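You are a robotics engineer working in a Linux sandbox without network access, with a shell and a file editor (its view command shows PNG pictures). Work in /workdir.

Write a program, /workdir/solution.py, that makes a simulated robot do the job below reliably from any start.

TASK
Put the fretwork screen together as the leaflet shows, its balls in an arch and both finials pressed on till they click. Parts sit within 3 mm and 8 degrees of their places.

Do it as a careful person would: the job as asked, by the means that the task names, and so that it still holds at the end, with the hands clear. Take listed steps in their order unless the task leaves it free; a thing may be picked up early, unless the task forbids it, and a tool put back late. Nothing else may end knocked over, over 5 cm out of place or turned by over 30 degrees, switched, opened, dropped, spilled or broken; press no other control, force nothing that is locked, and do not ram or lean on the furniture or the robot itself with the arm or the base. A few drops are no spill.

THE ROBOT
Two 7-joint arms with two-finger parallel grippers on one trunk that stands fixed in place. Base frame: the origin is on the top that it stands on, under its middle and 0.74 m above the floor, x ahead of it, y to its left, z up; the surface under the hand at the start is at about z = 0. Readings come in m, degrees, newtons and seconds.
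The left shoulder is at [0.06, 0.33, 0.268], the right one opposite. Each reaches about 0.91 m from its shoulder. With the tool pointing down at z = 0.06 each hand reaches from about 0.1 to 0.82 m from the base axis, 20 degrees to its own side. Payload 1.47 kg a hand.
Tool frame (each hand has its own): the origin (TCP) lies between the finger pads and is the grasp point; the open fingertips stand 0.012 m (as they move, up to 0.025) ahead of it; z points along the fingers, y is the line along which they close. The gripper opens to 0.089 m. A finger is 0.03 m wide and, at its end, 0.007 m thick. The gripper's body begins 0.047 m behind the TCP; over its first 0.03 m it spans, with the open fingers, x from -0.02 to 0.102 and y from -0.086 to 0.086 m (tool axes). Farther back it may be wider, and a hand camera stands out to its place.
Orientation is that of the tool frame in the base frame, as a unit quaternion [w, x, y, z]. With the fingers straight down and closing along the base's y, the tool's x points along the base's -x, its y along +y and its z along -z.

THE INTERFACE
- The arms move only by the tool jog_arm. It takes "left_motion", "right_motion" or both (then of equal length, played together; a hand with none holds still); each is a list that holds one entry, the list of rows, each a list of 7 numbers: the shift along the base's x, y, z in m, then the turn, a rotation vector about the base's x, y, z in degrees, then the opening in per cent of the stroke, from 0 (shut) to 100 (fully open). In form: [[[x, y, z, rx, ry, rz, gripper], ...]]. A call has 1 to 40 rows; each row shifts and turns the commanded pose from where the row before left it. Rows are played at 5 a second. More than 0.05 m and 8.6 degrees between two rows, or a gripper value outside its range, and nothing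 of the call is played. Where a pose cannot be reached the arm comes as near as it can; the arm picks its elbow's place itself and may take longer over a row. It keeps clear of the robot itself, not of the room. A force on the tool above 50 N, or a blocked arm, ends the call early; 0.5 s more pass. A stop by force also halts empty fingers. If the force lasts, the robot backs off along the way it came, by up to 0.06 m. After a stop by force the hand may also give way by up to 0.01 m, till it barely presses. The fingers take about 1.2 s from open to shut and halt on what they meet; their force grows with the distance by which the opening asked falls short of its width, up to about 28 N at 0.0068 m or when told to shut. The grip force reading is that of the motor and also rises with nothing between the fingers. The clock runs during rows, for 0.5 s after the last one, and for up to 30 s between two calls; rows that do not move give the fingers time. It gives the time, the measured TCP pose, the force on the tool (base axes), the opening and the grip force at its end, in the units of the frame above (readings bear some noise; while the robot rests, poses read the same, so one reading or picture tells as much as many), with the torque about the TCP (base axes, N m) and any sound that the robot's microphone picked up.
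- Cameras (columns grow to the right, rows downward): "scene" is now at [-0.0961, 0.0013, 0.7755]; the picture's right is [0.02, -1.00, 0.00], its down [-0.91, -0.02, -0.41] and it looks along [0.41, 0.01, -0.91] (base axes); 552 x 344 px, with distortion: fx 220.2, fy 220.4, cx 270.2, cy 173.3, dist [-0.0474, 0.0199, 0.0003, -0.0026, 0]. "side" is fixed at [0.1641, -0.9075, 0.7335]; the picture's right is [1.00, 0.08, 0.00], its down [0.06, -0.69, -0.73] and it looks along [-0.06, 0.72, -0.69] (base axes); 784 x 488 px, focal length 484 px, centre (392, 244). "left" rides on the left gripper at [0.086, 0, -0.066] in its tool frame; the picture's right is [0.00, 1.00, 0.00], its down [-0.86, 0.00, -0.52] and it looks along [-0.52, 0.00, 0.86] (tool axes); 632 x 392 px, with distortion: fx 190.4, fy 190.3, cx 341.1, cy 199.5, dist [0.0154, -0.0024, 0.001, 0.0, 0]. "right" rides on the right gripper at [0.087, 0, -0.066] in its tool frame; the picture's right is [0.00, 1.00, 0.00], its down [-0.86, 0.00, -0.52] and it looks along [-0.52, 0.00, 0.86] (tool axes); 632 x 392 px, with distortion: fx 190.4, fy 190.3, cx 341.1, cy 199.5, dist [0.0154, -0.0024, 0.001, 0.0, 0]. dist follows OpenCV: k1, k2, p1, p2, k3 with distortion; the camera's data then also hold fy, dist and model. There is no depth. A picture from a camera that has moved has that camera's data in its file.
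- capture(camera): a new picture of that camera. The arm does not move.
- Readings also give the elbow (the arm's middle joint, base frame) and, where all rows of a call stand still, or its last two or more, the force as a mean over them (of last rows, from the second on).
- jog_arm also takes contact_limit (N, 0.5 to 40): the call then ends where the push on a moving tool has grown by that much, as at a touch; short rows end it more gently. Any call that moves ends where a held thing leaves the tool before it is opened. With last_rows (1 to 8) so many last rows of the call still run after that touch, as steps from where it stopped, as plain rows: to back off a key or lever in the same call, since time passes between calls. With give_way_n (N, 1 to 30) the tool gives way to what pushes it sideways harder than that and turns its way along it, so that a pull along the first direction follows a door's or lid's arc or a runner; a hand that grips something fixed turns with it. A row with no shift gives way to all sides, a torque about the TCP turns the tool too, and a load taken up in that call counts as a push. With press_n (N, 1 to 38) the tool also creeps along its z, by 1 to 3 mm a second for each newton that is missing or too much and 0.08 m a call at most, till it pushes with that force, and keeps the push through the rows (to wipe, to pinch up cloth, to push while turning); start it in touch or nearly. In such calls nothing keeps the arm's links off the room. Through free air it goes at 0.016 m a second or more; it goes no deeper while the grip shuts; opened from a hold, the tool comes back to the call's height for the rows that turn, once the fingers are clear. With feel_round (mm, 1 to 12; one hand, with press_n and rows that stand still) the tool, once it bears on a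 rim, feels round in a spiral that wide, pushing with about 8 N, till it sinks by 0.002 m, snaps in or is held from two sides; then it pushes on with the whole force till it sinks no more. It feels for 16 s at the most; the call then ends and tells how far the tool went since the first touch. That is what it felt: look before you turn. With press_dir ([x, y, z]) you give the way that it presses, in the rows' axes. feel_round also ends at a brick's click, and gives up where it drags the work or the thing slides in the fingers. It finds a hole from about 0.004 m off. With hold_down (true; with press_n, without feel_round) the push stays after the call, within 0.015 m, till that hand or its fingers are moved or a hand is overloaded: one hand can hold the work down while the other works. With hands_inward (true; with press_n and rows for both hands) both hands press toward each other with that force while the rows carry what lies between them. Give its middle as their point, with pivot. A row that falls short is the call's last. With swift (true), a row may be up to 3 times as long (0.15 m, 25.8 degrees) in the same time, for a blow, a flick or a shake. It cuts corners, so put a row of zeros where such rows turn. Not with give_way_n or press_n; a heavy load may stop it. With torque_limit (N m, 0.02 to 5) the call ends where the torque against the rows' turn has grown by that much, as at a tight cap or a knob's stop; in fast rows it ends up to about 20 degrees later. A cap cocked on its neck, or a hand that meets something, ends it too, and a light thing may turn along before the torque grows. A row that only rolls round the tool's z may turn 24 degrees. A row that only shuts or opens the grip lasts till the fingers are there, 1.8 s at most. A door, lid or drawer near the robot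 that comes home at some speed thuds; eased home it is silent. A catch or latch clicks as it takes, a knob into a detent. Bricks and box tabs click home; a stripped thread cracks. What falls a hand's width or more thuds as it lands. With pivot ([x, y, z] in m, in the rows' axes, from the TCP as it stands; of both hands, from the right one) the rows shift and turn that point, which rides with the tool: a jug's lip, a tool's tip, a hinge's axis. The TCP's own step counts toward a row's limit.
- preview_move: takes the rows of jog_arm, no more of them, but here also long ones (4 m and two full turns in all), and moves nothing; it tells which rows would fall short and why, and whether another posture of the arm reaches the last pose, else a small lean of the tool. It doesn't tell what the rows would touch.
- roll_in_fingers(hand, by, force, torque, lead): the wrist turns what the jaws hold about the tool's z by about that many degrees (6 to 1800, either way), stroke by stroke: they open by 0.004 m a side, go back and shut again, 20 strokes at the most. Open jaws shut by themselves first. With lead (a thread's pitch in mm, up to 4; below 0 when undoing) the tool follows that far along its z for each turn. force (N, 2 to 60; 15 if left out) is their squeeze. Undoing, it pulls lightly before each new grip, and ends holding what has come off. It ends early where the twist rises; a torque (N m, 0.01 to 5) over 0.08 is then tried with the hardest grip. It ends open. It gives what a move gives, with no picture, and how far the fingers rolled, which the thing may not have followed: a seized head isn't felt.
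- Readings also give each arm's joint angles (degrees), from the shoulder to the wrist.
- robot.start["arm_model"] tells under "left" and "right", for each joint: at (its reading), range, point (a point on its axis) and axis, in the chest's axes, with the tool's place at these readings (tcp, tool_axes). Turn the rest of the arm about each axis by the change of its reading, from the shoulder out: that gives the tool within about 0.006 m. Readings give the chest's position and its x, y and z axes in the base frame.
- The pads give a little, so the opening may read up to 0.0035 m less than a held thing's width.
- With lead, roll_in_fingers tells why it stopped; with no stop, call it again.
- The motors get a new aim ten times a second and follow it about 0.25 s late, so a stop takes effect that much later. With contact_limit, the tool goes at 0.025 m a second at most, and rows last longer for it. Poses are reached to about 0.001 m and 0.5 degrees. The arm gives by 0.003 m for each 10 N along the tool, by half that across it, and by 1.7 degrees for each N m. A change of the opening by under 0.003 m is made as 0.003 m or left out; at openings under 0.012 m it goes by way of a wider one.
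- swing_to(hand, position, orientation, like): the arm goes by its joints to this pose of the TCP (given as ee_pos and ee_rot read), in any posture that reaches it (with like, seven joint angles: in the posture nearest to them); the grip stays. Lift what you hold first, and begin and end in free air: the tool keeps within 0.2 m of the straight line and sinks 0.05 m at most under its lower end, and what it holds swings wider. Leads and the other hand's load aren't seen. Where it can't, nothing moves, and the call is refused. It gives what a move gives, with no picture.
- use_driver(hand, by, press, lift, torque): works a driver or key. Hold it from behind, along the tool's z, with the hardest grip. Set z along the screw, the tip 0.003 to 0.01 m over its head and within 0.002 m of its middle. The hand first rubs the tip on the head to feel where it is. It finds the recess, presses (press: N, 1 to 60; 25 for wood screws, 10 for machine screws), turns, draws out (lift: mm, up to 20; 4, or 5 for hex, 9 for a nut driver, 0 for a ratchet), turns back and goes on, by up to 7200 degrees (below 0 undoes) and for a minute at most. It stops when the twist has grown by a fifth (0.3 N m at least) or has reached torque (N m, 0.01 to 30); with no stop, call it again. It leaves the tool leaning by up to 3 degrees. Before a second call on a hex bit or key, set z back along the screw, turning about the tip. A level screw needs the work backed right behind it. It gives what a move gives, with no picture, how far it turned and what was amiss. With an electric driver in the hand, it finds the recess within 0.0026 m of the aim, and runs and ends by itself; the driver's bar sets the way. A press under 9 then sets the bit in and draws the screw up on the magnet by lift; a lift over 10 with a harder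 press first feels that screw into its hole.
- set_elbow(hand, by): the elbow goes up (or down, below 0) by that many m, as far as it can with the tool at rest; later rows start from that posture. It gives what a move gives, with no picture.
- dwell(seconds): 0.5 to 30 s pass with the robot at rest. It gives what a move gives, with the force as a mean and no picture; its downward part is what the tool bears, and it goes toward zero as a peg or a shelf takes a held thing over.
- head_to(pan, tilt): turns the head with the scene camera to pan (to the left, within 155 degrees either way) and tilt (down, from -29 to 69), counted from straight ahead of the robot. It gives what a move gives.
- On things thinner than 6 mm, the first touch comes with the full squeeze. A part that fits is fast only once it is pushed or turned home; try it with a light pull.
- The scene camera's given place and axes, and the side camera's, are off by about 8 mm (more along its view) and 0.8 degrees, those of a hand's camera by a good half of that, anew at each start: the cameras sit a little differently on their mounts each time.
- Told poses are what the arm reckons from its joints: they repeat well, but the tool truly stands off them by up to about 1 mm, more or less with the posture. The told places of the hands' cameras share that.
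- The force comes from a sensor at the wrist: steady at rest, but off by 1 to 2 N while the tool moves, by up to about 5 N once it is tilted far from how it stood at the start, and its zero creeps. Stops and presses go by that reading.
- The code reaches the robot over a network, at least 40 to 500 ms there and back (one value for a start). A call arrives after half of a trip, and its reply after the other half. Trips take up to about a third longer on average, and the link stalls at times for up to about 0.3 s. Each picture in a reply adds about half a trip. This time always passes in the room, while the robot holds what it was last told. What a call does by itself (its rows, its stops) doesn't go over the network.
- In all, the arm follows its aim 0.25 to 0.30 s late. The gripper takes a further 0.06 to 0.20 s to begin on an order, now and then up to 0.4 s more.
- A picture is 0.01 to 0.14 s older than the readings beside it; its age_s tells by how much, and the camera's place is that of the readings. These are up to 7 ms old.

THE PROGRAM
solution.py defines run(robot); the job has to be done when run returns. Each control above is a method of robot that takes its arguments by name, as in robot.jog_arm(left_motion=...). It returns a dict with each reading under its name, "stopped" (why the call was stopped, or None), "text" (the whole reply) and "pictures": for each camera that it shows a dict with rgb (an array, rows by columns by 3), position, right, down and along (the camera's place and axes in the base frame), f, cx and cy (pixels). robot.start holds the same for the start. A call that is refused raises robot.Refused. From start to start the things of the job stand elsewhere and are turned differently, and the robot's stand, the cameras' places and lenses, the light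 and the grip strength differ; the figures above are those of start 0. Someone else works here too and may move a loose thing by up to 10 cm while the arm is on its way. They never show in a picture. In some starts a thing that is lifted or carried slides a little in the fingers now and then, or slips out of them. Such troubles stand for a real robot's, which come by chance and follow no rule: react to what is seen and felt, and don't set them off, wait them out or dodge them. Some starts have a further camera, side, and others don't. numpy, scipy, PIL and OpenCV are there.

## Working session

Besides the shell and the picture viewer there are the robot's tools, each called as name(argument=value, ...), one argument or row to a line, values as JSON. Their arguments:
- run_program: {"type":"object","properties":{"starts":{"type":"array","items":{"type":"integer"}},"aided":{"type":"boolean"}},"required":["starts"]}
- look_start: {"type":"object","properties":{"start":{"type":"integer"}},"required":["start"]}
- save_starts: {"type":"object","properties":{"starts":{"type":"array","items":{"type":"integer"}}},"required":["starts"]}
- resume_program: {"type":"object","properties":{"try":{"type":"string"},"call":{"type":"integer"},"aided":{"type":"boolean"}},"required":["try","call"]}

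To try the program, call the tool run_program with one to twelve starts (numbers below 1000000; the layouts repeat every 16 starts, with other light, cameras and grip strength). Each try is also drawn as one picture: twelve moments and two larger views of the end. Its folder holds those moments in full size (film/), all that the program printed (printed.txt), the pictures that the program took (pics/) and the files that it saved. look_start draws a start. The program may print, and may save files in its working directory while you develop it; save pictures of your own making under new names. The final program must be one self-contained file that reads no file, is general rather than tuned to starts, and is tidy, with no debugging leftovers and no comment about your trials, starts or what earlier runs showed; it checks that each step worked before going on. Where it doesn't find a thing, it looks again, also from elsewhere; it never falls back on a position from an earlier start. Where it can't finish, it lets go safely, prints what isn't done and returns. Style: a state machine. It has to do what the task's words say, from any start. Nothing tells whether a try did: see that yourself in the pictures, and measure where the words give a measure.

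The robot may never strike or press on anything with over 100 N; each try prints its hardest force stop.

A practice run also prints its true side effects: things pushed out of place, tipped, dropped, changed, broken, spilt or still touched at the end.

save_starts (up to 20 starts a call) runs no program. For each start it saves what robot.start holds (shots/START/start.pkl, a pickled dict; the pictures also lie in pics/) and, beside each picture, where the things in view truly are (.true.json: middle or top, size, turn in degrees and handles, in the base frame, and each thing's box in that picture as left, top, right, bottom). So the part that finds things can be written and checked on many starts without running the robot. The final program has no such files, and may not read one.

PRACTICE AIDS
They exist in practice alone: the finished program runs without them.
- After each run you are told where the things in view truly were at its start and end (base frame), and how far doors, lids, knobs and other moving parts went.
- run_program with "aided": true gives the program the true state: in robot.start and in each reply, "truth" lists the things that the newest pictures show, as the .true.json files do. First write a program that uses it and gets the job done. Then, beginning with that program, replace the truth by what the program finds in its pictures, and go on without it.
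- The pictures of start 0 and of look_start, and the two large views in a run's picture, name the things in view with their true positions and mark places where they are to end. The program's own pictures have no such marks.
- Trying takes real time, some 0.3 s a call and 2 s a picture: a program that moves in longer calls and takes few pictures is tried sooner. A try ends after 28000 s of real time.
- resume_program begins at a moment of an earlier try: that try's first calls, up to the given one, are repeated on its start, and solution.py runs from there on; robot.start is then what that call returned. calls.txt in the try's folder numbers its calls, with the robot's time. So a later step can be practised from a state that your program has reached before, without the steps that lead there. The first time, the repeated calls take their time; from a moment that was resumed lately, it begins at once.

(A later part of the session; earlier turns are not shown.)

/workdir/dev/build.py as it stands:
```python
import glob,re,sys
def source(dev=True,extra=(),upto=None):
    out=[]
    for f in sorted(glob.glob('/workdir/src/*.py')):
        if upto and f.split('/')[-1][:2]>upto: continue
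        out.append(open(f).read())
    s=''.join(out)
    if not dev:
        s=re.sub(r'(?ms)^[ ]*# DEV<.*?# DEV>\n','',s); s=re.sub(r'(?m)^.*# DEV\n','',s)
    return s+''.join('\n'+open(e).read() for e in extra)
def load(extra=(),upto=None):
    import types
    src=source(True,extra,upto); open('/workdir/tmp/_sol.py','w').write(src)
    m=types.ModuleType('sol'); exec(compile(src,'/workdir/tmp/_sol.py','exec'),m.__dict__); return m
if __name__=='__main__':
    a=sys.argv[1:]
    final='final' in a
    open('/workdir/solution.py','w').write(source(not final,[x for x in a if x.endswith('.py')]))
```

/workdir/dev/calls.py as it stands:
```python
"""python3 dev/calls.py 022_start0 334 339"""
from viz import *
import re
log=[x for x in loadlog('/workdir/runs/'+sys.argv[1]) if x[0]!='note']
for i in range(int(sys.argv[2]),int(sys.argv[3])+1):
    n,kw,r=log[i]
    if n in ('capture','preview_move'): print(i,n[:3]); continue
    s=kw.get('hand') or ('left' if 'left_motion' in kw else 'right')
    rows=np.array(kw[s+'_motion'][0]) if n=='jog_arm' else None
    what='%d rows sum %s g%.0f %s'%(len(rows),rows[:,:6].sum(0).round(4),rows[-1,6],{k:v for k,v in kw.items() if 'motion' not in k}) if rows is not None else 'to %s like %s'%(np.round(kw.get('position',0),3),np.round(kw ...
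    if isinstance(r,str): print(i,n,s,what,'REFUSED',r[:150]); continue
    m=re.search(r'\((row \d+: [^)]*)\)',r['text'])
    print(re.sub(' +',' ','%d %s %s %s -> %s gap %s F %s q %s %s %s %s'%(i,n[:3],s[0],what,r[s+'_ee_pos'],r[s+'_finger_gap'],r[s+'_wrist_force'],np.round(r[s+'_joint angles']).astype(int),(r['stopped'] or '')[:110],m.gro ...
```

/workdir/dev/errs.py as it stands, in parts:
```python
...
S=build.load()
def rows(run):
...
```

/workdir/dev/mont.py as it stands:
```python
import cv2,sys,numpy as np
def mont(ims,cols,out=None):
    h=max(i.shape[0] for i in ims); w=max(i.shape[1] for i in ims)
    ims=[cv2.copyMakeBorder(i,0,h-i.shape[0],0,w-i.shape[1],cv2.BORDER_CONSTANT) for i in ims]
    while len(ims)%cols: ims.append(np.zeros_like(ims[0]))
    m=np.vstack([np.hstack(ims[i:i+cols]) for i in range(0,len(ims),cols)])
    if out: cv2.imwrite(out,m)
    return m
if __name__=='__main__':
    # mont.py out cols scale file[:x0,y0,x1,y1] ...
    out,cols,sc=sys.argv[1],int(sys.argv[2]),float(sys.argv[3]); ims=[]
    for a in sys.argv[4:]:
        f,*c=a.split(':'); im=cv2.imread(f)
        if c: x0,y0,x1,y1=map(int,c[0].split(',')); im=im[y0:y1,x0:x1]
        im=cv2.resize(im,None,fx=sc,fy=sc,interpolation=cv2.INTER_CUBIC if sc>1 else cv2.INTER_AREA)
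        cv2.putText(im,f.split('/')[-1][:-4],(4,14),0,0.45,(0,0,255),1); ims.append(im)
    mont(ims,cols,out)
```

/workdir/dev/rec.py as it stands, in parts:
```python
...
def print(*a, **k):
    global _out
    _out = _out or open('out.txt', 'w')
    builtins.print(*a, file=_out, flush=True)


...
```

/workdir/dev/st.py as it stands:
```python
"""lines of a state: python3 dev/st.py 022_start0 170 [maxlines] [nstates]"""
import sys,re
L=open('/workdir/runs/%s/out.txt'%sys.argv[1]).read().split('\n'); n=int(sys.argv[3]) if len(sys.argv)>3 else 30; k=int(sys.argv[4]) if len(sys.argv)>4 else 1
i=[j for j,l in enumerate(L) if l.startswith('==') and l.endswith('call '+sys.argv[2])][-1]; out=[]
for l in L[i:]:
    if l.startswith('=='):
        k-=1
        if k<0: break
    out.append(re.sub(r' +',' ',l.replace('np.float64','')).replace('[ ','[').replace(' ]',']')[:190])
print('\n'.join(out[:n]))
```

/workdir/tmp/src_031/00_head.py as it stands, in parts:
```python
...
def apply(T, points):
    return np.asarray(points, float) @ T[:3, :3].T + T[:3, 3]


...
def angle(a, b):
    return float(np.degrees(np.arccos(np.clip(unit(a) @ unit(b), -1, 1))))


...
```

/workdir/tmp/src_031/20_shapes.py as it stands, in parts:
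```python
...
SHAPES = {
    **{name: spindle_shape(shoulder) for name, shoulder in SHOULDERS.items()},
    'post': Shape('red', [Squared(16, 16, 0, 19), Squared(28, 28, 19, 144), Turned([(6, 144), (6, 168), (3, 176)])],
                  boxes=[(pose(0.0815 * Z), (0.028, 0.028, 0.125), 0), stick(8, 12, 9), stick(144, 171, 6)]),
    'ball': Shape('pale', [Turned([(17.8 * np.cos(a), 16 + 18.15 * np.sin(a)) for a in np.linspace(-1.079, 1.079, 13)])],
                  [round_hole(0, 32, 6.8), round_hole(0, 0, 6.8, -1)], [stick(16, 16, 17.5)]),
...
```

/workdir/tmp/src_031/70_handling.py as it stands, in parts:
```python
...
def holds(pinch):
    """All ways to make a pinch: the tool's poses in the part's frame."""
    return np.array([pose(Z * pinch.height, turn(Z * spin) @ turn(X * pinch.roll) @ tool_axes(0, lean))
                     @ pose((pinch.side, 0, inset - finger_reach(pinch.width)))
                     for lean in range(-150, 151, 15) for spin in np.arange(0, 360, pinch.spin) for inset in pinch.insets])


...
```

View /workdir/runs/031_start59/film.png

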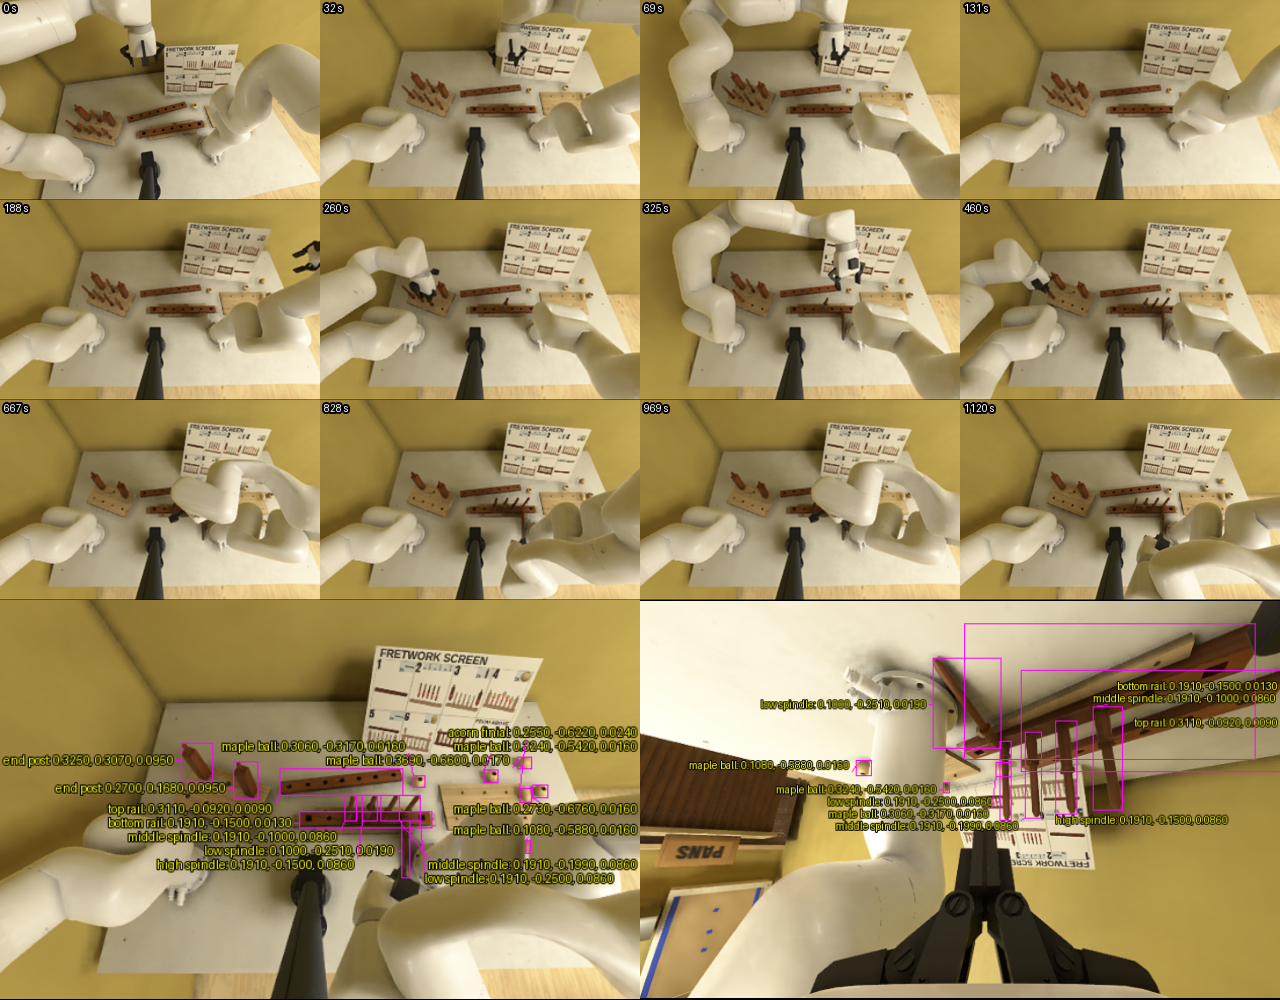

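```bash
cd /workdir/dev; python3 st.py 031_start59 167 50 | cut -c1-220; python3 calls.py 031_start59 167 212 | cut -c1-230; python3 calls.py 031_start59 320 330 | cut -c1-250; grep -h "stopped in" ../runs/031_start57/out.txt | grep -v "as much as" | cut -c1-300
```

```text
== place ('low spindle', -0.1) clock 263.9 cpu 73 call 167
 set low spindle cost 0 drop 0.000 tool z [-0.25 -0.07 -0.97] x [0.93 0.25 -0.26] q [36. 32. 47. 86. -9. 70. 97.]
 hold low spindle q0.57 q0.57 n119 gap 0.0115 moved [-0.2 0.1 0.3] turned [-0. -0. 0.]
 rail q0.89 n182 moved [0.2 -0.2 0.1] turned [-0.05 -0.01 0.08]
 stopped: stopped in row 5 (left hand): the force on the tool changed by as much as was asked; the commanded pose now lies on the row's line, as far along as the tool got [0.193 -0.2509 0.16
 touch: short 0.0237 force [0.3 -0.2 1.]
 eased: short 0.0234 force [-0.2 -0.6 4.4]
 lowered: short 0.0214 lateral [0.1 -1.5] force [-0.2 -0.6 4.4]
 hold low spindle q0.44 q0.44 n115 gap 0.0115 moved [0. 0.1 0.2] turned [0. 0.3 -0.]
 miss [1.7 -1.7 21.2]
 RIM
 set low spindle cost 0 drop 0.000 tool z [-0.25 -0.07 -0.97] x [0.93 0.25 -0.26] q [36. 33. 47. 86. -9. 70. 97.]
 hold low spindle q0.60 q0.60 n122 gap 0.0115 moved [-0.2 0.3 0.3] turned [0.2 0.2 -0.]
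 rail q0.87 n182 moved [0.5 -0.5 0.1] turned [-0.05 -0.02 0.08]
 stopped: stopped in row 14 (left hand): the force on the tool changed by as much as was asked; the commanded pose now lies on the row's line, as far along as the tool got [0.1922 -0.2497 0.
 touch: short 0.0042 force [0.2 -0.2 0.8]
 lowered: short 0.0024 lateral [-0.3 -0.7] force [-0.1 2. 7.1]
 hold low spindle q0.33 SLID q0.47 n118 gap 0.0115 moved [0.7 -0.2 2.7] turned [0.1 -9.3 -0.]
 miss [-19.7 -4.5 1.1]
 RIM
 set low spindle cost 62 drop -0.000 tool z [-0.05 -0.09 -0.99] x [0.5 0.86 -0.11] q [48. 24. 34. 92. -11. 63. 144.]
 hold low spindle q0.38 SLID q0.56 n128 gap 0.0115 moved [0.6 0.1 12.1] turned [0. 5.4 -0.]
 rail q0.80 n87 moved [0.6 0.6 0.] turned [-0.01 -0. -0.15]
 set low spindle cost 0 drop 0.000 tool z [-0.2 -0. -0.98] x [0.98 -0. -0.2] q [41. 35. 46. 78. -13. 78. 84.]
 hold low spindle q0.56 q0.56 n127 gap 0.0115 moved [-0.2 0.1 -0.1] turned [0. -0. -0.]
 rail q0.89 n181 moved [0.5 0.6 -0.] turned [0. -0.01 0.09]
 stopped: stopped in row 13 (left hand): the force on the tool changed by as much as was asked; the commanded pose now lies on the row's line, as far along as the tool got [0.1918 -0.2498 0.
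 touch: short 0.0085 force [0.2 -0.4 0.6]
 stopped: stopped in row 5 (left hand): the force on the tool changed by as much as was asked; the commanded pose now lies on the row's line, as far along as the tool got [0.1916 -0.2503 0.1
 lowered: short 0.0064 lateral [0.1 -1.] force [0.3 -0.1 0.6]
 hold low spindle q0.48 q0.48 n129 gap 0.0115 moved [-0. -0.1 -0.2] turned [0.1 -0.1 -0.]
 miss [0.2 -0.3 6.4]
167 jog l 9 rows sum [0. 0. 0.035 0. 0. 0. ] g0 {'contact_limit': 14.0} -> [0.2179, 0.2358, 0.1771] gap 0.0122 F [0.3, -0.7, -0.3] q [10 -46 18 160 12 81 -10] 
168 pre
169 jog l 20 rows sum [-0.0265 -0.4858 0.0457 0.1676 -0.2662 42.9321] g0 {} -> [0.1917, -0.2494, 0.2224] gap 0.0115 F [0.2, -0.4, 0.0] q [36 32 47 86 -9 70 97] 
170 pre
171 jog l 1 rows sum [0. 0. 0. 0. 0. 0.] g0 {} -> [0.1917, -0.2491, 0.2221] gap 0.0115 F [0.2, -0.3, -0.1] q [36 32 47 86 -9 70 97] 
172 cap
173 jog l 9 rows sum [0.0002 -0.0008 -0.0539 -0.1278 -0.1409 -0.2199] g0 {} -> [0.1914, -0.2495, 0.1683] gap 0.0115 F [0.3, -0.3, -0.2] q [36 36 47 91 -12 63 97] 
174 jog l 2 rows sum [0.0005 -0.0004 -0.0001 0.0436 -0.1184 0.2161] g0 {} -> [0.1915, -0.2495, 0.1684] gap 0.0115 F [0.0, -0.3, -0.2] q [36 36 47 91 -12 63 97] 
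175 jog l 2 rows sum [0.0004 -0.0004 -0.0002 -0.0151 -0.1262 -0.2346] g0 {} -> [0.1929, -0.2506, 0.1683] gap 0.0115 F [0.1, -0.3, -0.1] q [36 36 46 91 -12 63 97] 
176 jog l 14 rows sum [0. 0. -0.0271 0. 0. 0. ] g0 {'contact_limit': 5.0} -> [0.193, -0.2509, 0.1649] gap 0.0115 F [0.3, -0.2, 1.0] q [36 36 46 91 -12 62 97] stopped in row 5 (left hand): the force on the tool changed by as much a
177 jog l 24 rows sum [-0. 0. 0. 0. 0. 0.] g0 {'press_n': 6, 'press_dir': [0, 0, -1]} -> [0.192, -0.2514, 0.1646] gap 0.0115 F [-0.2, -0.6, 4.4] q [37 36 46 91 -12 62 97] 
178 jog l 1 rows sum [0. 0. 0. 0. 0. 0.] g0 {} -> [0.192, -0.2513, 0.1646] gap 0.0115 F [-0.3, -0.4, 4.5] q [37 36 46 91 -12 62 97] 
179 cap
180 jog l 9 rows sum [-0.0003 0.0022 0.0575 0.3499 0.5194 0.5264] g0 {} -> [0.1925, -0.2477, 0.2187] gap 0.0115 F [0.0, -0.5, -0.3] q [36 33 47 86 -9 70 97] 
181 pre
182 jog l 2 rows sum [-0.0008 -0.002 0.0044 -0.435 0.1627 -0.3028] g0 {} -> [0.1913, -0.2501, 0.2236] gap 0.0115 F [0.0, -0.5, 0.0] q [36 33 47 86 -9 70 97] 
183 pre
184 jog l 1 rows sum [0. 0. 0. 0. 0. 0.] g0 {} -> [0.1913, -0.2501, 0.2234] gap 0.0115 F [0.2, -0.6, -0.1] q [36 33 47 86 -9 70 97] 
185 cap
186 jog l 9 rows sum [0.0011 0.0004 -0.0549 -0.2123 0.3162 -0.2523] g0 {} -> [0.1929, -0.2497, 0.1686] gap 0.0115 F [0.0, -0.5, 0.1] q [36 35 45 91 -10 62 96] 
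187 jog l 2 rows sum [-0.0005 -0. -0.0001 0.1039 -0.2302 -0.1738] g0 {} -> [0.1929, -0.2498, 0.1687] gap 0.0115 F [0.1, -0.5, 0.0] q [36 35 45 91 -10 62 95] 
188 jog l 2 rows sum [-0.0005 0.0001 -0.0002 0.2899 -0.1893 0.3889] g0 {} -> [0.1921, -0.2494, 0.1682] gap 0.0115 F [0.6, -0.4, 0.1] q [37 35 45 91 -10 62 96] 
189 jog l 14 rows sum [0. 0. -0.0267 0. 0. 0. ] g0 {'contact_limit': 5.0} -> [0.1922, -0.2497, 0.1457] gap 0.0115 F [0.2, -0.2, 0.8] q [38 36 44 93 -11 60 96] stopped in row 14 (left hand): the force on the tool changed by as much
190 jog l 3 rows sum [0. 0. -0.0042 0. 0. 0. ] g0 {'contact_limit': 9.0} -> [0.1921, -0.2504, 0.1459] gap 0.0115 F [-0.1, 2.0, 7.1] q [38 37 44 92 -11 60 96] 
191 jog l 1 rows sum [0. 0. 0. 0. 0. 0.] g0 {} -> [0.1921, -0.2504, 0.1459] gap 0.0115 F [-0.1, 1.8, 7.0] q [38 37 44 92 -11 60 96] 
192 cap
193 jog l 11 rows sum [-0.0008 0.0003 0.0775 -0.3378 -0.045 0.0443] g0 {} -> [0.1911, -0.249, 0.2197] gap 0.0115 F [0.2, -0.3, -0.2] q [38 32 45 86 -8 69 96] 
194 pre
195 jog l 7 rows sum [-0.0015 -0.0007 0.0067 5.3474 -7.3598 44.8005] g0 {} -> [0.1896, -0.2502, 0.2256] gap 0.0115 F [0.4, -0.3, -0.3] q [48 24 34 92 -11 63 144] 
196 pre
197 jog l 1 rows sum [0. 0. 0. 0. 0. 0.] g0 {} -> [0.1895, -0.2502, 0.2254] gap 0.0115 F [0.3, -0.3, -0.2] q [48 24 34 92 -11 63 144] 
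198 cap
199 pre
200 jog l 9 rows sum [0.0036 0.0002 0.0129 -2.2398 4.9728 -59.9637] g0 {} -> [0.1936, -0.2496, 0.2383] gap 0.0115 F [0.2, -0.4, -0.2] q [41 35 46 78 -13 78 84] 
201 pre
202 jog l 1 rows sum [0. 0. 0. 0. 0. 0.] g0 {} -> [0.1934, -0.2497, 0.2385] gap 0.0115 F [0.2, -0.3, -0.1] q [41 35 46 78 -13 78 85] 
203 cap
204 jog l 9 rows sum [-0.0019 0.0004 -0.0554 -0.4108 0.0545 -0.1636] g0 {} -> [0.1917, -0.2492, 0.1834] gap 0.0115 F [0.4, -0.6, 0.1] q [40 36 45 86 -14 69 84] 
205 jog l 14 rows sum [0. 0. -0.0273 0. 0. 0. ] g0 {'contact_limit': 5.0} -> [0.1918, -0.2498, 0.1646] gap 0.0115 F [0.2, -0.4, 0.6] q [40 37 44 87 -15 67 84] stopped in row 13 (left hand): the force on the tool changed by as much
206 jog l 5 rows sum [0. 0. -0.0085 0. 0. 0. ] g0 {'contact_limit': 9.0} -> [0.1916, -0.2503, 0.1645] gap 0.0115 F [0.3, -0.1, 0.6] q [40 37 44 87 -14 67 84] stopped in row 5 (left hand): the force on the tool changed by as much a
207 jog l 1 rows sum [0. 0. 0. 0. 0. 0.] g0 {} -> [0.1917, -0.2496, 0.1644] gap 0.0115 F [0.3, -0.6, 0.4] q [40 37 44 88 -14 67 84] 
208 cap
209 jog l 2 rows sum [0. 0. 0. 0. 0. 0.] g29 {} -> [0.1918, -0.2495, 0.1644] gap 0.0256 F [0.3, -0.5, 0.1] q [40 37 44 88 -14 67 84] 
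210 jog l 9 rows sum [0.0118 0.0003 0.0588 0. 0. 0. ] g29 {} -> [0.2034, -0.2496, 0.2237] gap 0.0256 F [0.2, 0.0, -0.1] q [41 35 44 80 -12 76 83] 
211 cap
212 jog l 2 rows sum [0. 0. 0. 0. 0. 0.] g100 {} -> [0.2035, -0.2495, 0.2233] gap 0.089 F [0.2, -0.2, -0.5] q [41 35 44 80 -12 76 83] 
320 cap
321 swi l to [0.362 -0.036 0.698] like [17. -26. 25. 90. 2. 54. 13.] -> [0.3625, -0.0365, 0.6975] gap 0.0256 F [1.3, 0.6, -0.2] q [17 -25 26 90 2 54 13] 
322 swi l to [0.022 0.338 1.052] like [12. -47. 0. 55. 0. 50. 0.] -> [0.0219, 0.3383, 1.0497] gap 0.0256 F [3.6, 0.9, 0.5] q [12 -48 0 56 0 50 0] 
323 jog r 2 rows sum [0. 0. 0. 0. 0. 0.] g0 {} -> [0.0223, -0.3223, 1.0514] gap 0.0 F [0.3, -0.6, -0.9] q [-12 -47 0 54 0 50 0] 
324 swi r to [0.212 -0.079 0.637] like [28. -55. 20. 109. -3. 72. -33.] -> [0.2134, -0.0786, 0.6373] gap 0.0 F [0.0, -0.6, -0.6] q [28 -54 20 109 -3 73 -32] 
325 swi r to [0.128 -0.217 0.218] like [67. -63. 40. 164. -5. 94. -65.] -> [0.1285, -0.2172, 0.218] gap 0.0 F [0.0, 0.1, 0.0] q [68 -63 39 164 -6 94 -65] 
326 swi r to [0.001 -0.217 0.09 ] like [63. -42. 77. 159. 21. 81. -40.] -> [0.001, -0.2168, 0.0909] gap 0.0 F [0.4, 0.1, -0.3] q [64 -40 76 159 20 80 -39] 
327 pre
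328 jog r 13 rows sum [0.0351 -0.0228 -0.0429 0.1206 0.0755 -0.1119] g0 {'contact_limit': 5.0} -> [0.0356, -0.2387, 0.0471] gap 0.0 F [0.0, -0.2, -0.5] q [73 -20 65 169 7 65 -23] 
329 jog r 15 rows sum [0.0223 0.0326 0.0009 0.15 -0.0436 0.0441] g0 {'contact_limit': 14.0} -> [0.0577, -0.2069, 0.0482] gap 0.0 F [0.0, -0.2, -0.5] q [63 -18 65 167 -3 62 -24] 
330 jog r 9 rows sum [-0.0356 0.0229 0.0425 0. 0. 0. ] g0 {} -> [0.0225, -0.1835, 0.0913] gap 0.0 F [0.2, -0.2, -0.6] q [67 -22 62 158 0 74 -27] 
   stopped: stopped in row 18 (left hand): the held thing left the tool; the commanded pose is now the measured one [ 0.2158 -0.1366  0.2164] [0.3 0.4 0.1]
Setback: the left hand did not get through: stopped in row 18 (left hand): the held thing left the tool; the commanded pose is now the measured one
```

```bash
cd /workdir/dev; cat ev.py; python3 ev.py 031_start59:172:hold 031_start59:185:hold 031_start59:192:hold 031_start59:198:hold 031_start59:203:hold 031_start59:208:hold
```

```text
"""show noted fits: python3 dev/ev.py 022_start2:111:hold ... [size]"""
from data import *
S=build.load(); ims=[]; size=int(sys.argv[-1]) if sys.argv[-1].isdigit() else 450; want={}
for a in sys.argv[1:]:
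    if ':' in a: r,c,t=a.split(':'); want.setdefault(r,[]).append((int(c),t))
for r,w in want.items():
    for e in events(S,'/workdir/runs/'+r,{c for c,_ in w}):
        if (e['call'],e['tag']) in w: ims.append(show_event(S,e,size,25))
cv2.imwrite('/workdir/tmp/o.png',mont(ims,min(len(ims),4)))
```

View /workdir/tmp/o.png

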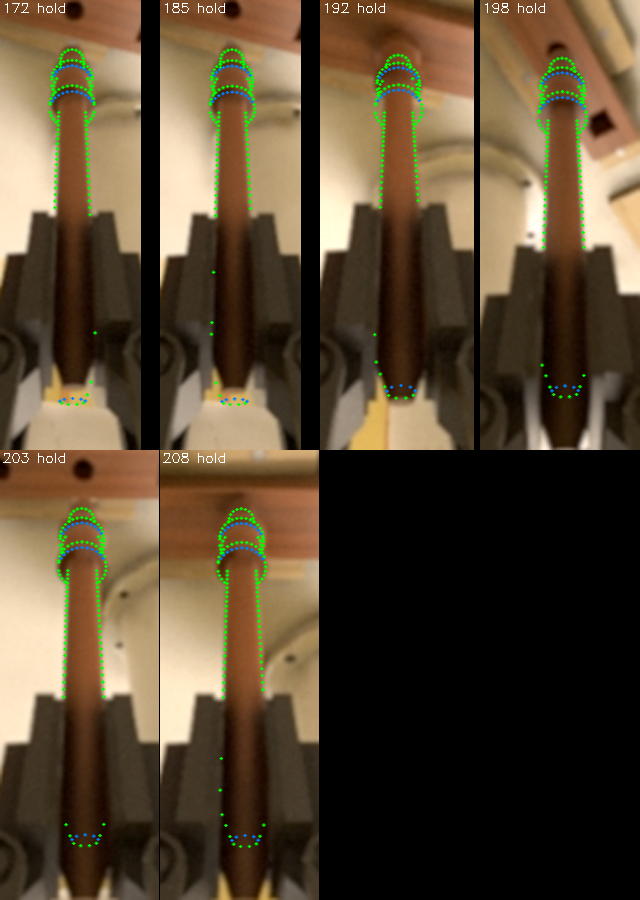

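```bash
cd /workdir/dev; cat slips2.py; cat errs.py | head -40; sed -n 1,60p viz.py
```

```text
from data import *
import os
for d in runs('0[12][0-9]_*'):
    if not os.path.exists(d+'/log.pkl') or int(d.split('/')[-1][:3])<19: continue
    log=[x for x in loadlog(d) if x[0]!='note']
    for i,(n,kw,r) in enumerate(log):
        if isinstance(r,dict) and 'left the tool' in str(r.get('stopped')):
            side='left' if 'left hand' in r['stopped'] else 'right'
            j=i-1
            while j>0 and not(log[j][0]=='jog_arm' and side+'_motion' in log[j][1] and log[j][1][side+'_motion'][0][-1][6]>0): j-=1
            while not(log[j][0]=='jog_arm' and side+'_motion' in log[j][1] and log[j][1][side+'_motion'][0][-1][6]==0): j+=1
            g=log[j][2]
            print(d[-11:],i,n[:3],'gap %.3f'%g[side+'_finger_gap'],'calls',i-j,'t %.1f'%(r['clock']-g['clock']),np.round(g[side+'_ee_pos'],2),np.round(r[side+'_ee_pos'],2),r.get('heard'))
"""estimate minus truth for noted fits, no pictures needed: python3 dev/errs.py 022_start1 240 270"""
from viz import *
S=build.load()
def rows(run):
    log=loadlog('/workdir/runs/'+run); n=0; truth=[]; last=dict(log[0][2]); cam=None
    for name,kw,r in log[1:]:
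        if name=='note':
            if kw[0]=='fit':
                tag,kind,T=kw[1:4]; m=S.apply(T,S.SHAPES[kind].middle); ts=[t for t in truth if kind in t['name']]
                t=min(ts,key=lambda t:np.linalg.norm(m-t['centre'])) if ts else None
                tool=S.pose(last[cam+'_ee_pos'],S.Rotation.from_quat(np.roll(last[cam+'_ee_rot'],-1)).as_matrix())
                yield dict(call=n,tag=tag,kind=kind,T=T,m=m,t=t,tool=tool,side=cam,extra=kw[4:])
            continue
        n+=1
        if isinstance(r,str): continue
        if name=='capture': truth=r.get('truth',[]); cam=kw['camera']
        else: last.update(r)
if __name__=='__main__':
    for e in rows(sys.argv[1]):
        if int(sys.argv[2])<=e['call']<=int(sys.argv[3]):
            t=e['t']; print(e['call'],e['tag'],e['kind'],e['m'].round(4),'err',t and (1000*(e['m']-t['centre'])).round(1),'tilt %.1f'%S.angle(e['T'][:3,2],S.Z),t and t['tilt'],'yaw %.1f'%S.yaw_of(e['T']),t and t['yaw'])
import sys,json,cv2,numpy as np,pickle
sys.path.insert(0,'/workdir/dev')
import build
from mont import mont
np.set_printoptions(suppress=True,precision=4,linewidth=200)
def loadpic(p):
    d=json.load(open(p+'.json')); d['rgb']=np.ascontiguousarray(cv2.imread(p+'.png')[...,::-1]); return d
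def overlay(view,items,size=480,margin=25,crop=True):
    """items: list of (pixels,kinds)"""
    px=np.vstack([p for p,k in items]) if items else np.zeros((0,2))
    H,W=view.rgb.shape[:2]
    if crop and len(px): x0,y0=np.maximum(px.min(0)-margin,0).astype(int); x1,y1=np.minimum(px.max(0)+margin,[W,H]).astype(int)
    else: x0,y0,x1,y1=0,0,W,H
    s=size/max(x1-x0,y1-y0)
    im=cv2.resize(np.ascontiguousarray(view.rgb[y0:y1,x0:x1,::-1]),None,fx=s,fy=s,interpolation=cv2.INTER_CUBIC)
    im=(255*(im/max(np.percentile(im,99),1)).clip(0,1)**0.8).astype(np.uint8)
    for p,k in items:
        for (u,v),kk in zip(p,k):
            cv2.circle(im,(int(((u-x0+.5)*s-.5)*16),int(((v-y0+.5)*s-.5)*16)),16,[(0,255,0),(255,128,0),(0,255,255)][int(kk)],-1,cv2.LINE_AA,4)
    return im
def showfit(f,size=480,margin=25):
    out=[]
    for i,v in enumerate(f.views):
        _,px,n,k=f.edges(i)
        if len(px)>3: out.append(overlay(v,[(px,k)],size,margin))
    return out
def unpack(r):
    if isinstance(r,dict) and r.get('pictures'):
        r=dict(r); r['pictures']={c:{**p,'rgb':cv2.imdecode(p['rgb'],1)} for c,p in r['pictures'].items()}
    return r
def loadlog(run):
    import glob
    d=glob.glob('/workdir/runs/%03d_*'%int(run))[0] if str(run).isdigit() else run
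    return pickle.load(open(d+'/log.pkl','rb'))
class Fake:
    class Refused(Exception): pass
    def __init__(s,log): s.start=unpack(log[0][2])
```

```bash
cd /workdir/dev; cat > holds.py <<'EOF'
"""true change of the hold (tool frame) against the hold assumed before each measurement"""
from errs import *
import glob,os
out=[]
for d in sorted(glob.glob('/workdir/runs/02[5-9]_*')+glob.glob('/workdir/runs/03*_*')):
    if not os.path.exists(d+'/log.pkl'): continue
    run=d.split('/')[-1]
    for e in rows(run):
        if e['tag']!='hold' or e['t'] is None or e['kind'] in S.SMALL_PARTS: continue
        prior=e['extra'][0]; sh=S.SHAPES[e['kind']]; R=prior[:3,:3]
        pm=S.apply(prior,sh.middle); t=e['t']
        out.append(dict(run=run,call=e['call'],kind=e['kind'],prior_err=1000*(t['centre']-pm),fit_err=1000*(t['centre']-e['m']),moved=1000*(e['m']-pm),
                        tilt_true=t['tilt'],tilt_prior=S.angle(prior[:3,2],S.Z),tilt_fit=S.angle(e['T'][:3,2],S.Z),z=t['centre'][2]))
pickle.dump(out,open('/workdir/tmp/holds.pkl','wb'))
print(len(out))
np.set_printoptions(precision=1)
for o in out:
    if max(np.linalg.norm(o[k]) for k in('prior_err','fit_err','moved'))>3:
        print(o['run'],o['call'],o['kind'][:8],'z %.3f'%o['z'],'true-prior',o['prior_err'],'true-fit',o['fit_err'],'tilt true %s prior %.1f fit %.1f'%(o['tilt_true'],o['tilt_prior'],o['tilt_fit']))
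EOF
python3 holds.py
```

```text
829
025_start10 127 low spin z 0.105 true-prior [ 1.8 -1.7  1.4] true-fit [ 2.7 -2.7  1.5] tilt true 1 prior 0.5 fit 0.6
025_start10 133 low spin z 0.167 true-prior [ 3.7 -1.   0.9] true-fit [ 3.3 -0.9  1.4] tilt true 0 prior 0.5 fit 0.7
025_start10 140 low spin z 0.105 true-prior [ 3.1 -1.   2.3] true-fit [ 3.  -1.1  2.4] tilt true 0 prior 0.6 fit 0.8
025_start10 146 low spin z 0.167 true-prior [ 3.1 -1.   2.3] true-fit [ 3.7 -1.1  2.4] tilt true 1 prior 0.5 fit 0.1
025_start10 152 low spin z 0.086 true-prior [ 3.1 -1.2  2.4] true-fit [ 2.2 -0.9  2.5] tilt true 1 prior 0.3 fit 0.6
025_start11 146 low spin z 0.163 true-prior [ 1.   0.2 -2.5] true-fit [ 1.3  0.4 -2.7] tilt true 1 prior 0.5 fit 0.5
025_start11 271 post z 0.171 true-prior [ 0.5 -0.2 -3.3] true-fit [ 0.5 -0.  -2.8] tilt true 1 prior 0.2 fit 0.3
025_start11 279 post z 0.095 true-prior [ 1.1 -0.1 -3.2] true-fit [ 0.5 -0.3 -2.5] tilt true 1 prior 0.3 fit 0.5
025_start14 126 low spin z 0.105 true-prior [ 1.5 -0.2  1.6] true-fit [ 2.3 -1.   1.8] tilt true 1 prior 0.4 fit 0.7
025_start14 139 low spin z 0.105 true-prior [ 1.9 -0.9  2.1] true-fit [ 2.4 -1.4  2.1] tilt true 0 prior 0.3 fit 0.2
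025_start14 151 low spin z 0.086 true-prior [ 2.3 -1.8  2.4] true-fit [ 2.7 -2.   2.7] tilt true 0 prior 0.3 fit 0.3
025_start15 154 high spi z 0.086 true-prior [-0.9 -1.7  1.1] true-fit [-1.2 -2.3  1.4] tilt true 1 prior 0.3 fit 0.4
025_start3 253 low spin z 0.104 true-prior [-2.8  1.   0.9] true-fit [-2.7  0.7  1.1] tilt true 1 prior 0.3 fit 0.1
025_start3 272 low spin z 0.167 true-prior [-1.5  0.8  1.5] true-fit [-2.4  1.3  1.3] tilt true 1 prior 0.4 fit 0.6
028_start10 254 middle s z 0.168 true-prior [1.6 0.2 2.8] true-fit [2.1 0.4 2.8] tilt true 0 prior 0.5 fit 0.6
028_start11 238 middle s z 0.162 true-prior [ 1.4 -1.2 -3.2] true-fit [ 1.8 -1.1 -3.1] tilt true 1 prior 0.4 fit 0.4
028_start5 141 high spi z 0.086 true-prior [ 2.4 -0.3  1.5] true-fit [ 2.9 -0.4  1.7] tilt true 0 prior 0.2 fit 0.3
028_start5 208 middle s z 0.167 true-prior [2.6 2.  1.2] true-fit [2.3 2.  1.5] tilt true 0 prior 0.2 fit 0.1
028_start5 214 middle s z 0.086 true-prior [1.9 2.  1.9] true-fit [1.8 2.  2. ] tilt true 0 prior 0.1 fit 0.2
028_start8 291 post z 0.149 true-prior [ -6.7   2.8 -26.4] true-fit [ -0.2   1.6 -15. ] tilt true 8 prior 0.3 fit 9.5
028_start8 296 post z 0.160 true-prior [  2.6   0.7 -14.8] true-fit [  2.1   0.6 -14.7] tilt true 2 prior 0.3 fit 1.1
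028_start8 304 post z 0.161 true-prior [  1.   -0.6 -13.9] true-fit [  1.   -0.5 -13.9] tilt true 1 prior 0.3 fit 0.5
028_start8 312 post z 0.095 true-prior [  1.3  -0.1 -14.5] true-fit [  1.7   0.8 -14.2] tilt true 1 prior 0.3 fit 1.5
028_start8 318 post z 0.161 true-prior [  0.9   1.6 -14.5] true-fit [  0.7   0.  -14.5] tilt true 1 prior 0.6 fit 0.7
028_start8 326 post z 0.095 true-prior [  1.    0.5 -14.1] true-fit [  1.1   1.5 -14.4] tilt true 1 prior 0.9 fit 1.8
028_start8 332 post z 0.161 true-prior [  1.2   1.4 -14. ] true-fit [  1.   -0.2 -14.1] tilt true 3 prior 0.4 fit 1.7
028_start8 340 post z 0.095 true-prior [  1.2  -2.1 -14. ] true-fit [  1.3  -0.7 -13.9] tilt true 0 prior 0.3 fit 0.8
028_start8 346 post z 0.161 true-prior [  1.   -0.9 -13.7] true-fit [ 0.8 -0.9  0.4] tilt true 1 prior 0.3 fit 0.6
029_start13 534 top rail z 0.216 true-prior [-0.2  1.3 -0.2] true-fit [ 0.2  3.1 -1.9] tilt true 0 prior 0.2 fit 0.7
029_start13 540 top rail z 0.161 true-prior [ 0.7  2.6 -1.4] true-fit [0.5 0.9 0.4] tilt true 0 prior 0.2 fit 0.3
029_start20 424 top rail z 0.160 true-prior [ 0.1  2.5 -1.8] true-fit [-0.1  1.8 -1.2] tilt true 0 prior 0.1 fit 0.1
029_start22 142 low spin z 0.104 true-prior [2.4 1.8 1.2] true-fit [1.7 0.9 1. ] tilt true 3 prior 0.6 fit 0.8
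029_start39 295 post z 0.165 true-prior [ 0.9 -0.3 -9.6] true-fit [ 1.   0.3 -9.5] tilt true 0 prior 0.1 fit 0.1
029_start39 301 post z 0.095 true-prior [  0.9   0.7 -10. ] true-fit [ 0.5  0.5 -9.6] tilt true 0 prior 0.3 fit 0.8
029_start39 307 post z 0.166 true-prior [ 0.5  0.5 -9.4] true-fit [ 0.4  0.5 -8.9] tilt true 1 prior 0.2 fit 0.3
029_start39 314 post z 0.095 true-prior [ 1.7  0.3 -9. ] true-fit [ 1.1  0.3 -8.7] tilt true 0 prior 0.3 fit 0.7
030_start45 215 low spin z 0.086 true-prior [1.7 0.7 1.2] true-fit [3.  1.1 1.4] tilt true 1 prior 0.3 fit 1.2
030_start50 456 top rail z 0.215 true-prior [-0.2  1.   0.1] true-fit [ 0.9  2.7 -1.3] tilt true 0 prior 0.0 fit 0.3
030_start50 462 top rail z 0.160 true-prior [ 1.1  2.1 -1.8] true-fit [ 1.3  2.1 -2. ] tilt true 0 prior 0.2 fit 0.5
031_start53 297 post z 0.176 true-prior [0.  0.4 0.9] true-fit [0.5 0.4 2.9] tilt true 0 prior 0.2 fit 0.9
031_start54 175 low spin z 0.104 true-prior [2.3 2.  0.8] true-fit [2.1 1.6 0.6] tilt true 2 prior 0.4 fit 0.2
031_start55 92 top rail z 0.021 true-prior [-0.1 -0.2 -7.7] true-fit [ 0.2 -0.1 -1.1] tilt true 0 prior 0.4 fit 0.4
031_start55 318 post z 0.161 true-prior [ -1.4  -1.  -14.3] true-fit [-0.6 -0.4 -0.3] tilt true 1 prior 0.2 fit 0.5
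031_start57 121 low spin z 0.167 true-prior [0.8 1.2 1.2] true-fit [2.3 1.6 1.5] tilt true 0 prior 0.3 fit 1.0
031_start57 128 low spin z 0.104 true-prior [2.7 1.8 0.9] true-fit [2.3 1.1 0.6] tilt true 2 prior 0.5 fit 0.5
031_start57 134 low spin z 0.166 true-prior [3.1 0.2 0.8] true-fit [2.9 0.3 0.7] tilt true 2 prior 0.2 fit 0.4
031_start57 232 middle s z 0.086 true-prior [2.7 0.8 1.7] true-fit [2.7 0.8 1.7] tilt true 1 prior 0.1 fit 0.1
031_start57 305 post z 0.172 true-prior [ 0.4 -0.2 -3.4] true-fit [ 0.1 -0.9 -0.7] tilt true 0 prior 0.1 fit 0.4
031_start59 172 low spin z 0.162 true-prior [ 1.2  0.5 -2.9] true-fit [ 1.5  0.7 -2.6] tilt true 0 prior 0.1 fit 0.1
031_start59 179 low spin z 0.104 true-prior [ 1.7  1.3 -3.1] true-fit [ 1.4  1.3 -2.9] tilt true 1 prior 0.5 fit 0.8
031_start59 185 low spin z 0.163 true-prior [ 1.6  0.9 -2.7] true-fit [ 1.6  1.1 -2.5] tilt true 1 prior 0.3 fit 0.4
031_start59 192 low spin z 0.086 true-prior [ 0.9  1.1 -2. ] true-fit [8.6 2.9 0.2] tilt true 0 prior 0.6 fit 8.8
031_start59 198 low spin z 0.166 true-prior [4.1 7.5 1.5] true-fit [ 2.   4.2 13.4] tilt true 8 prior 0.6 fit 5.2
031_start59 203 low spin z 0.178 true-prior [ 6.1 -0.2 12.3] true-fit [ 6.2 -0.2 12.2] tilt true 3 prior 0.4 fit 0.4
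031_start59 208 low spin z 0.105 true-prior [ 5.9  0.3 13.3] true-fit [ 6.   0.2 13.1] tilt true 3 prior 0.1 fit 0.0
```

```bash
cd /workdir; wc -l src/*.py
```

```text
   167 src/00_head.py
   293 src/10_arm.py
   160 src/20_shapes.py
   235 src/30_vision.py
   202 src/40_find.py
   298 src/50_hand.py
   325 src/60_bench.py
   407 src/70_handling.py
   344 src/80_job.py
  2431 total
```

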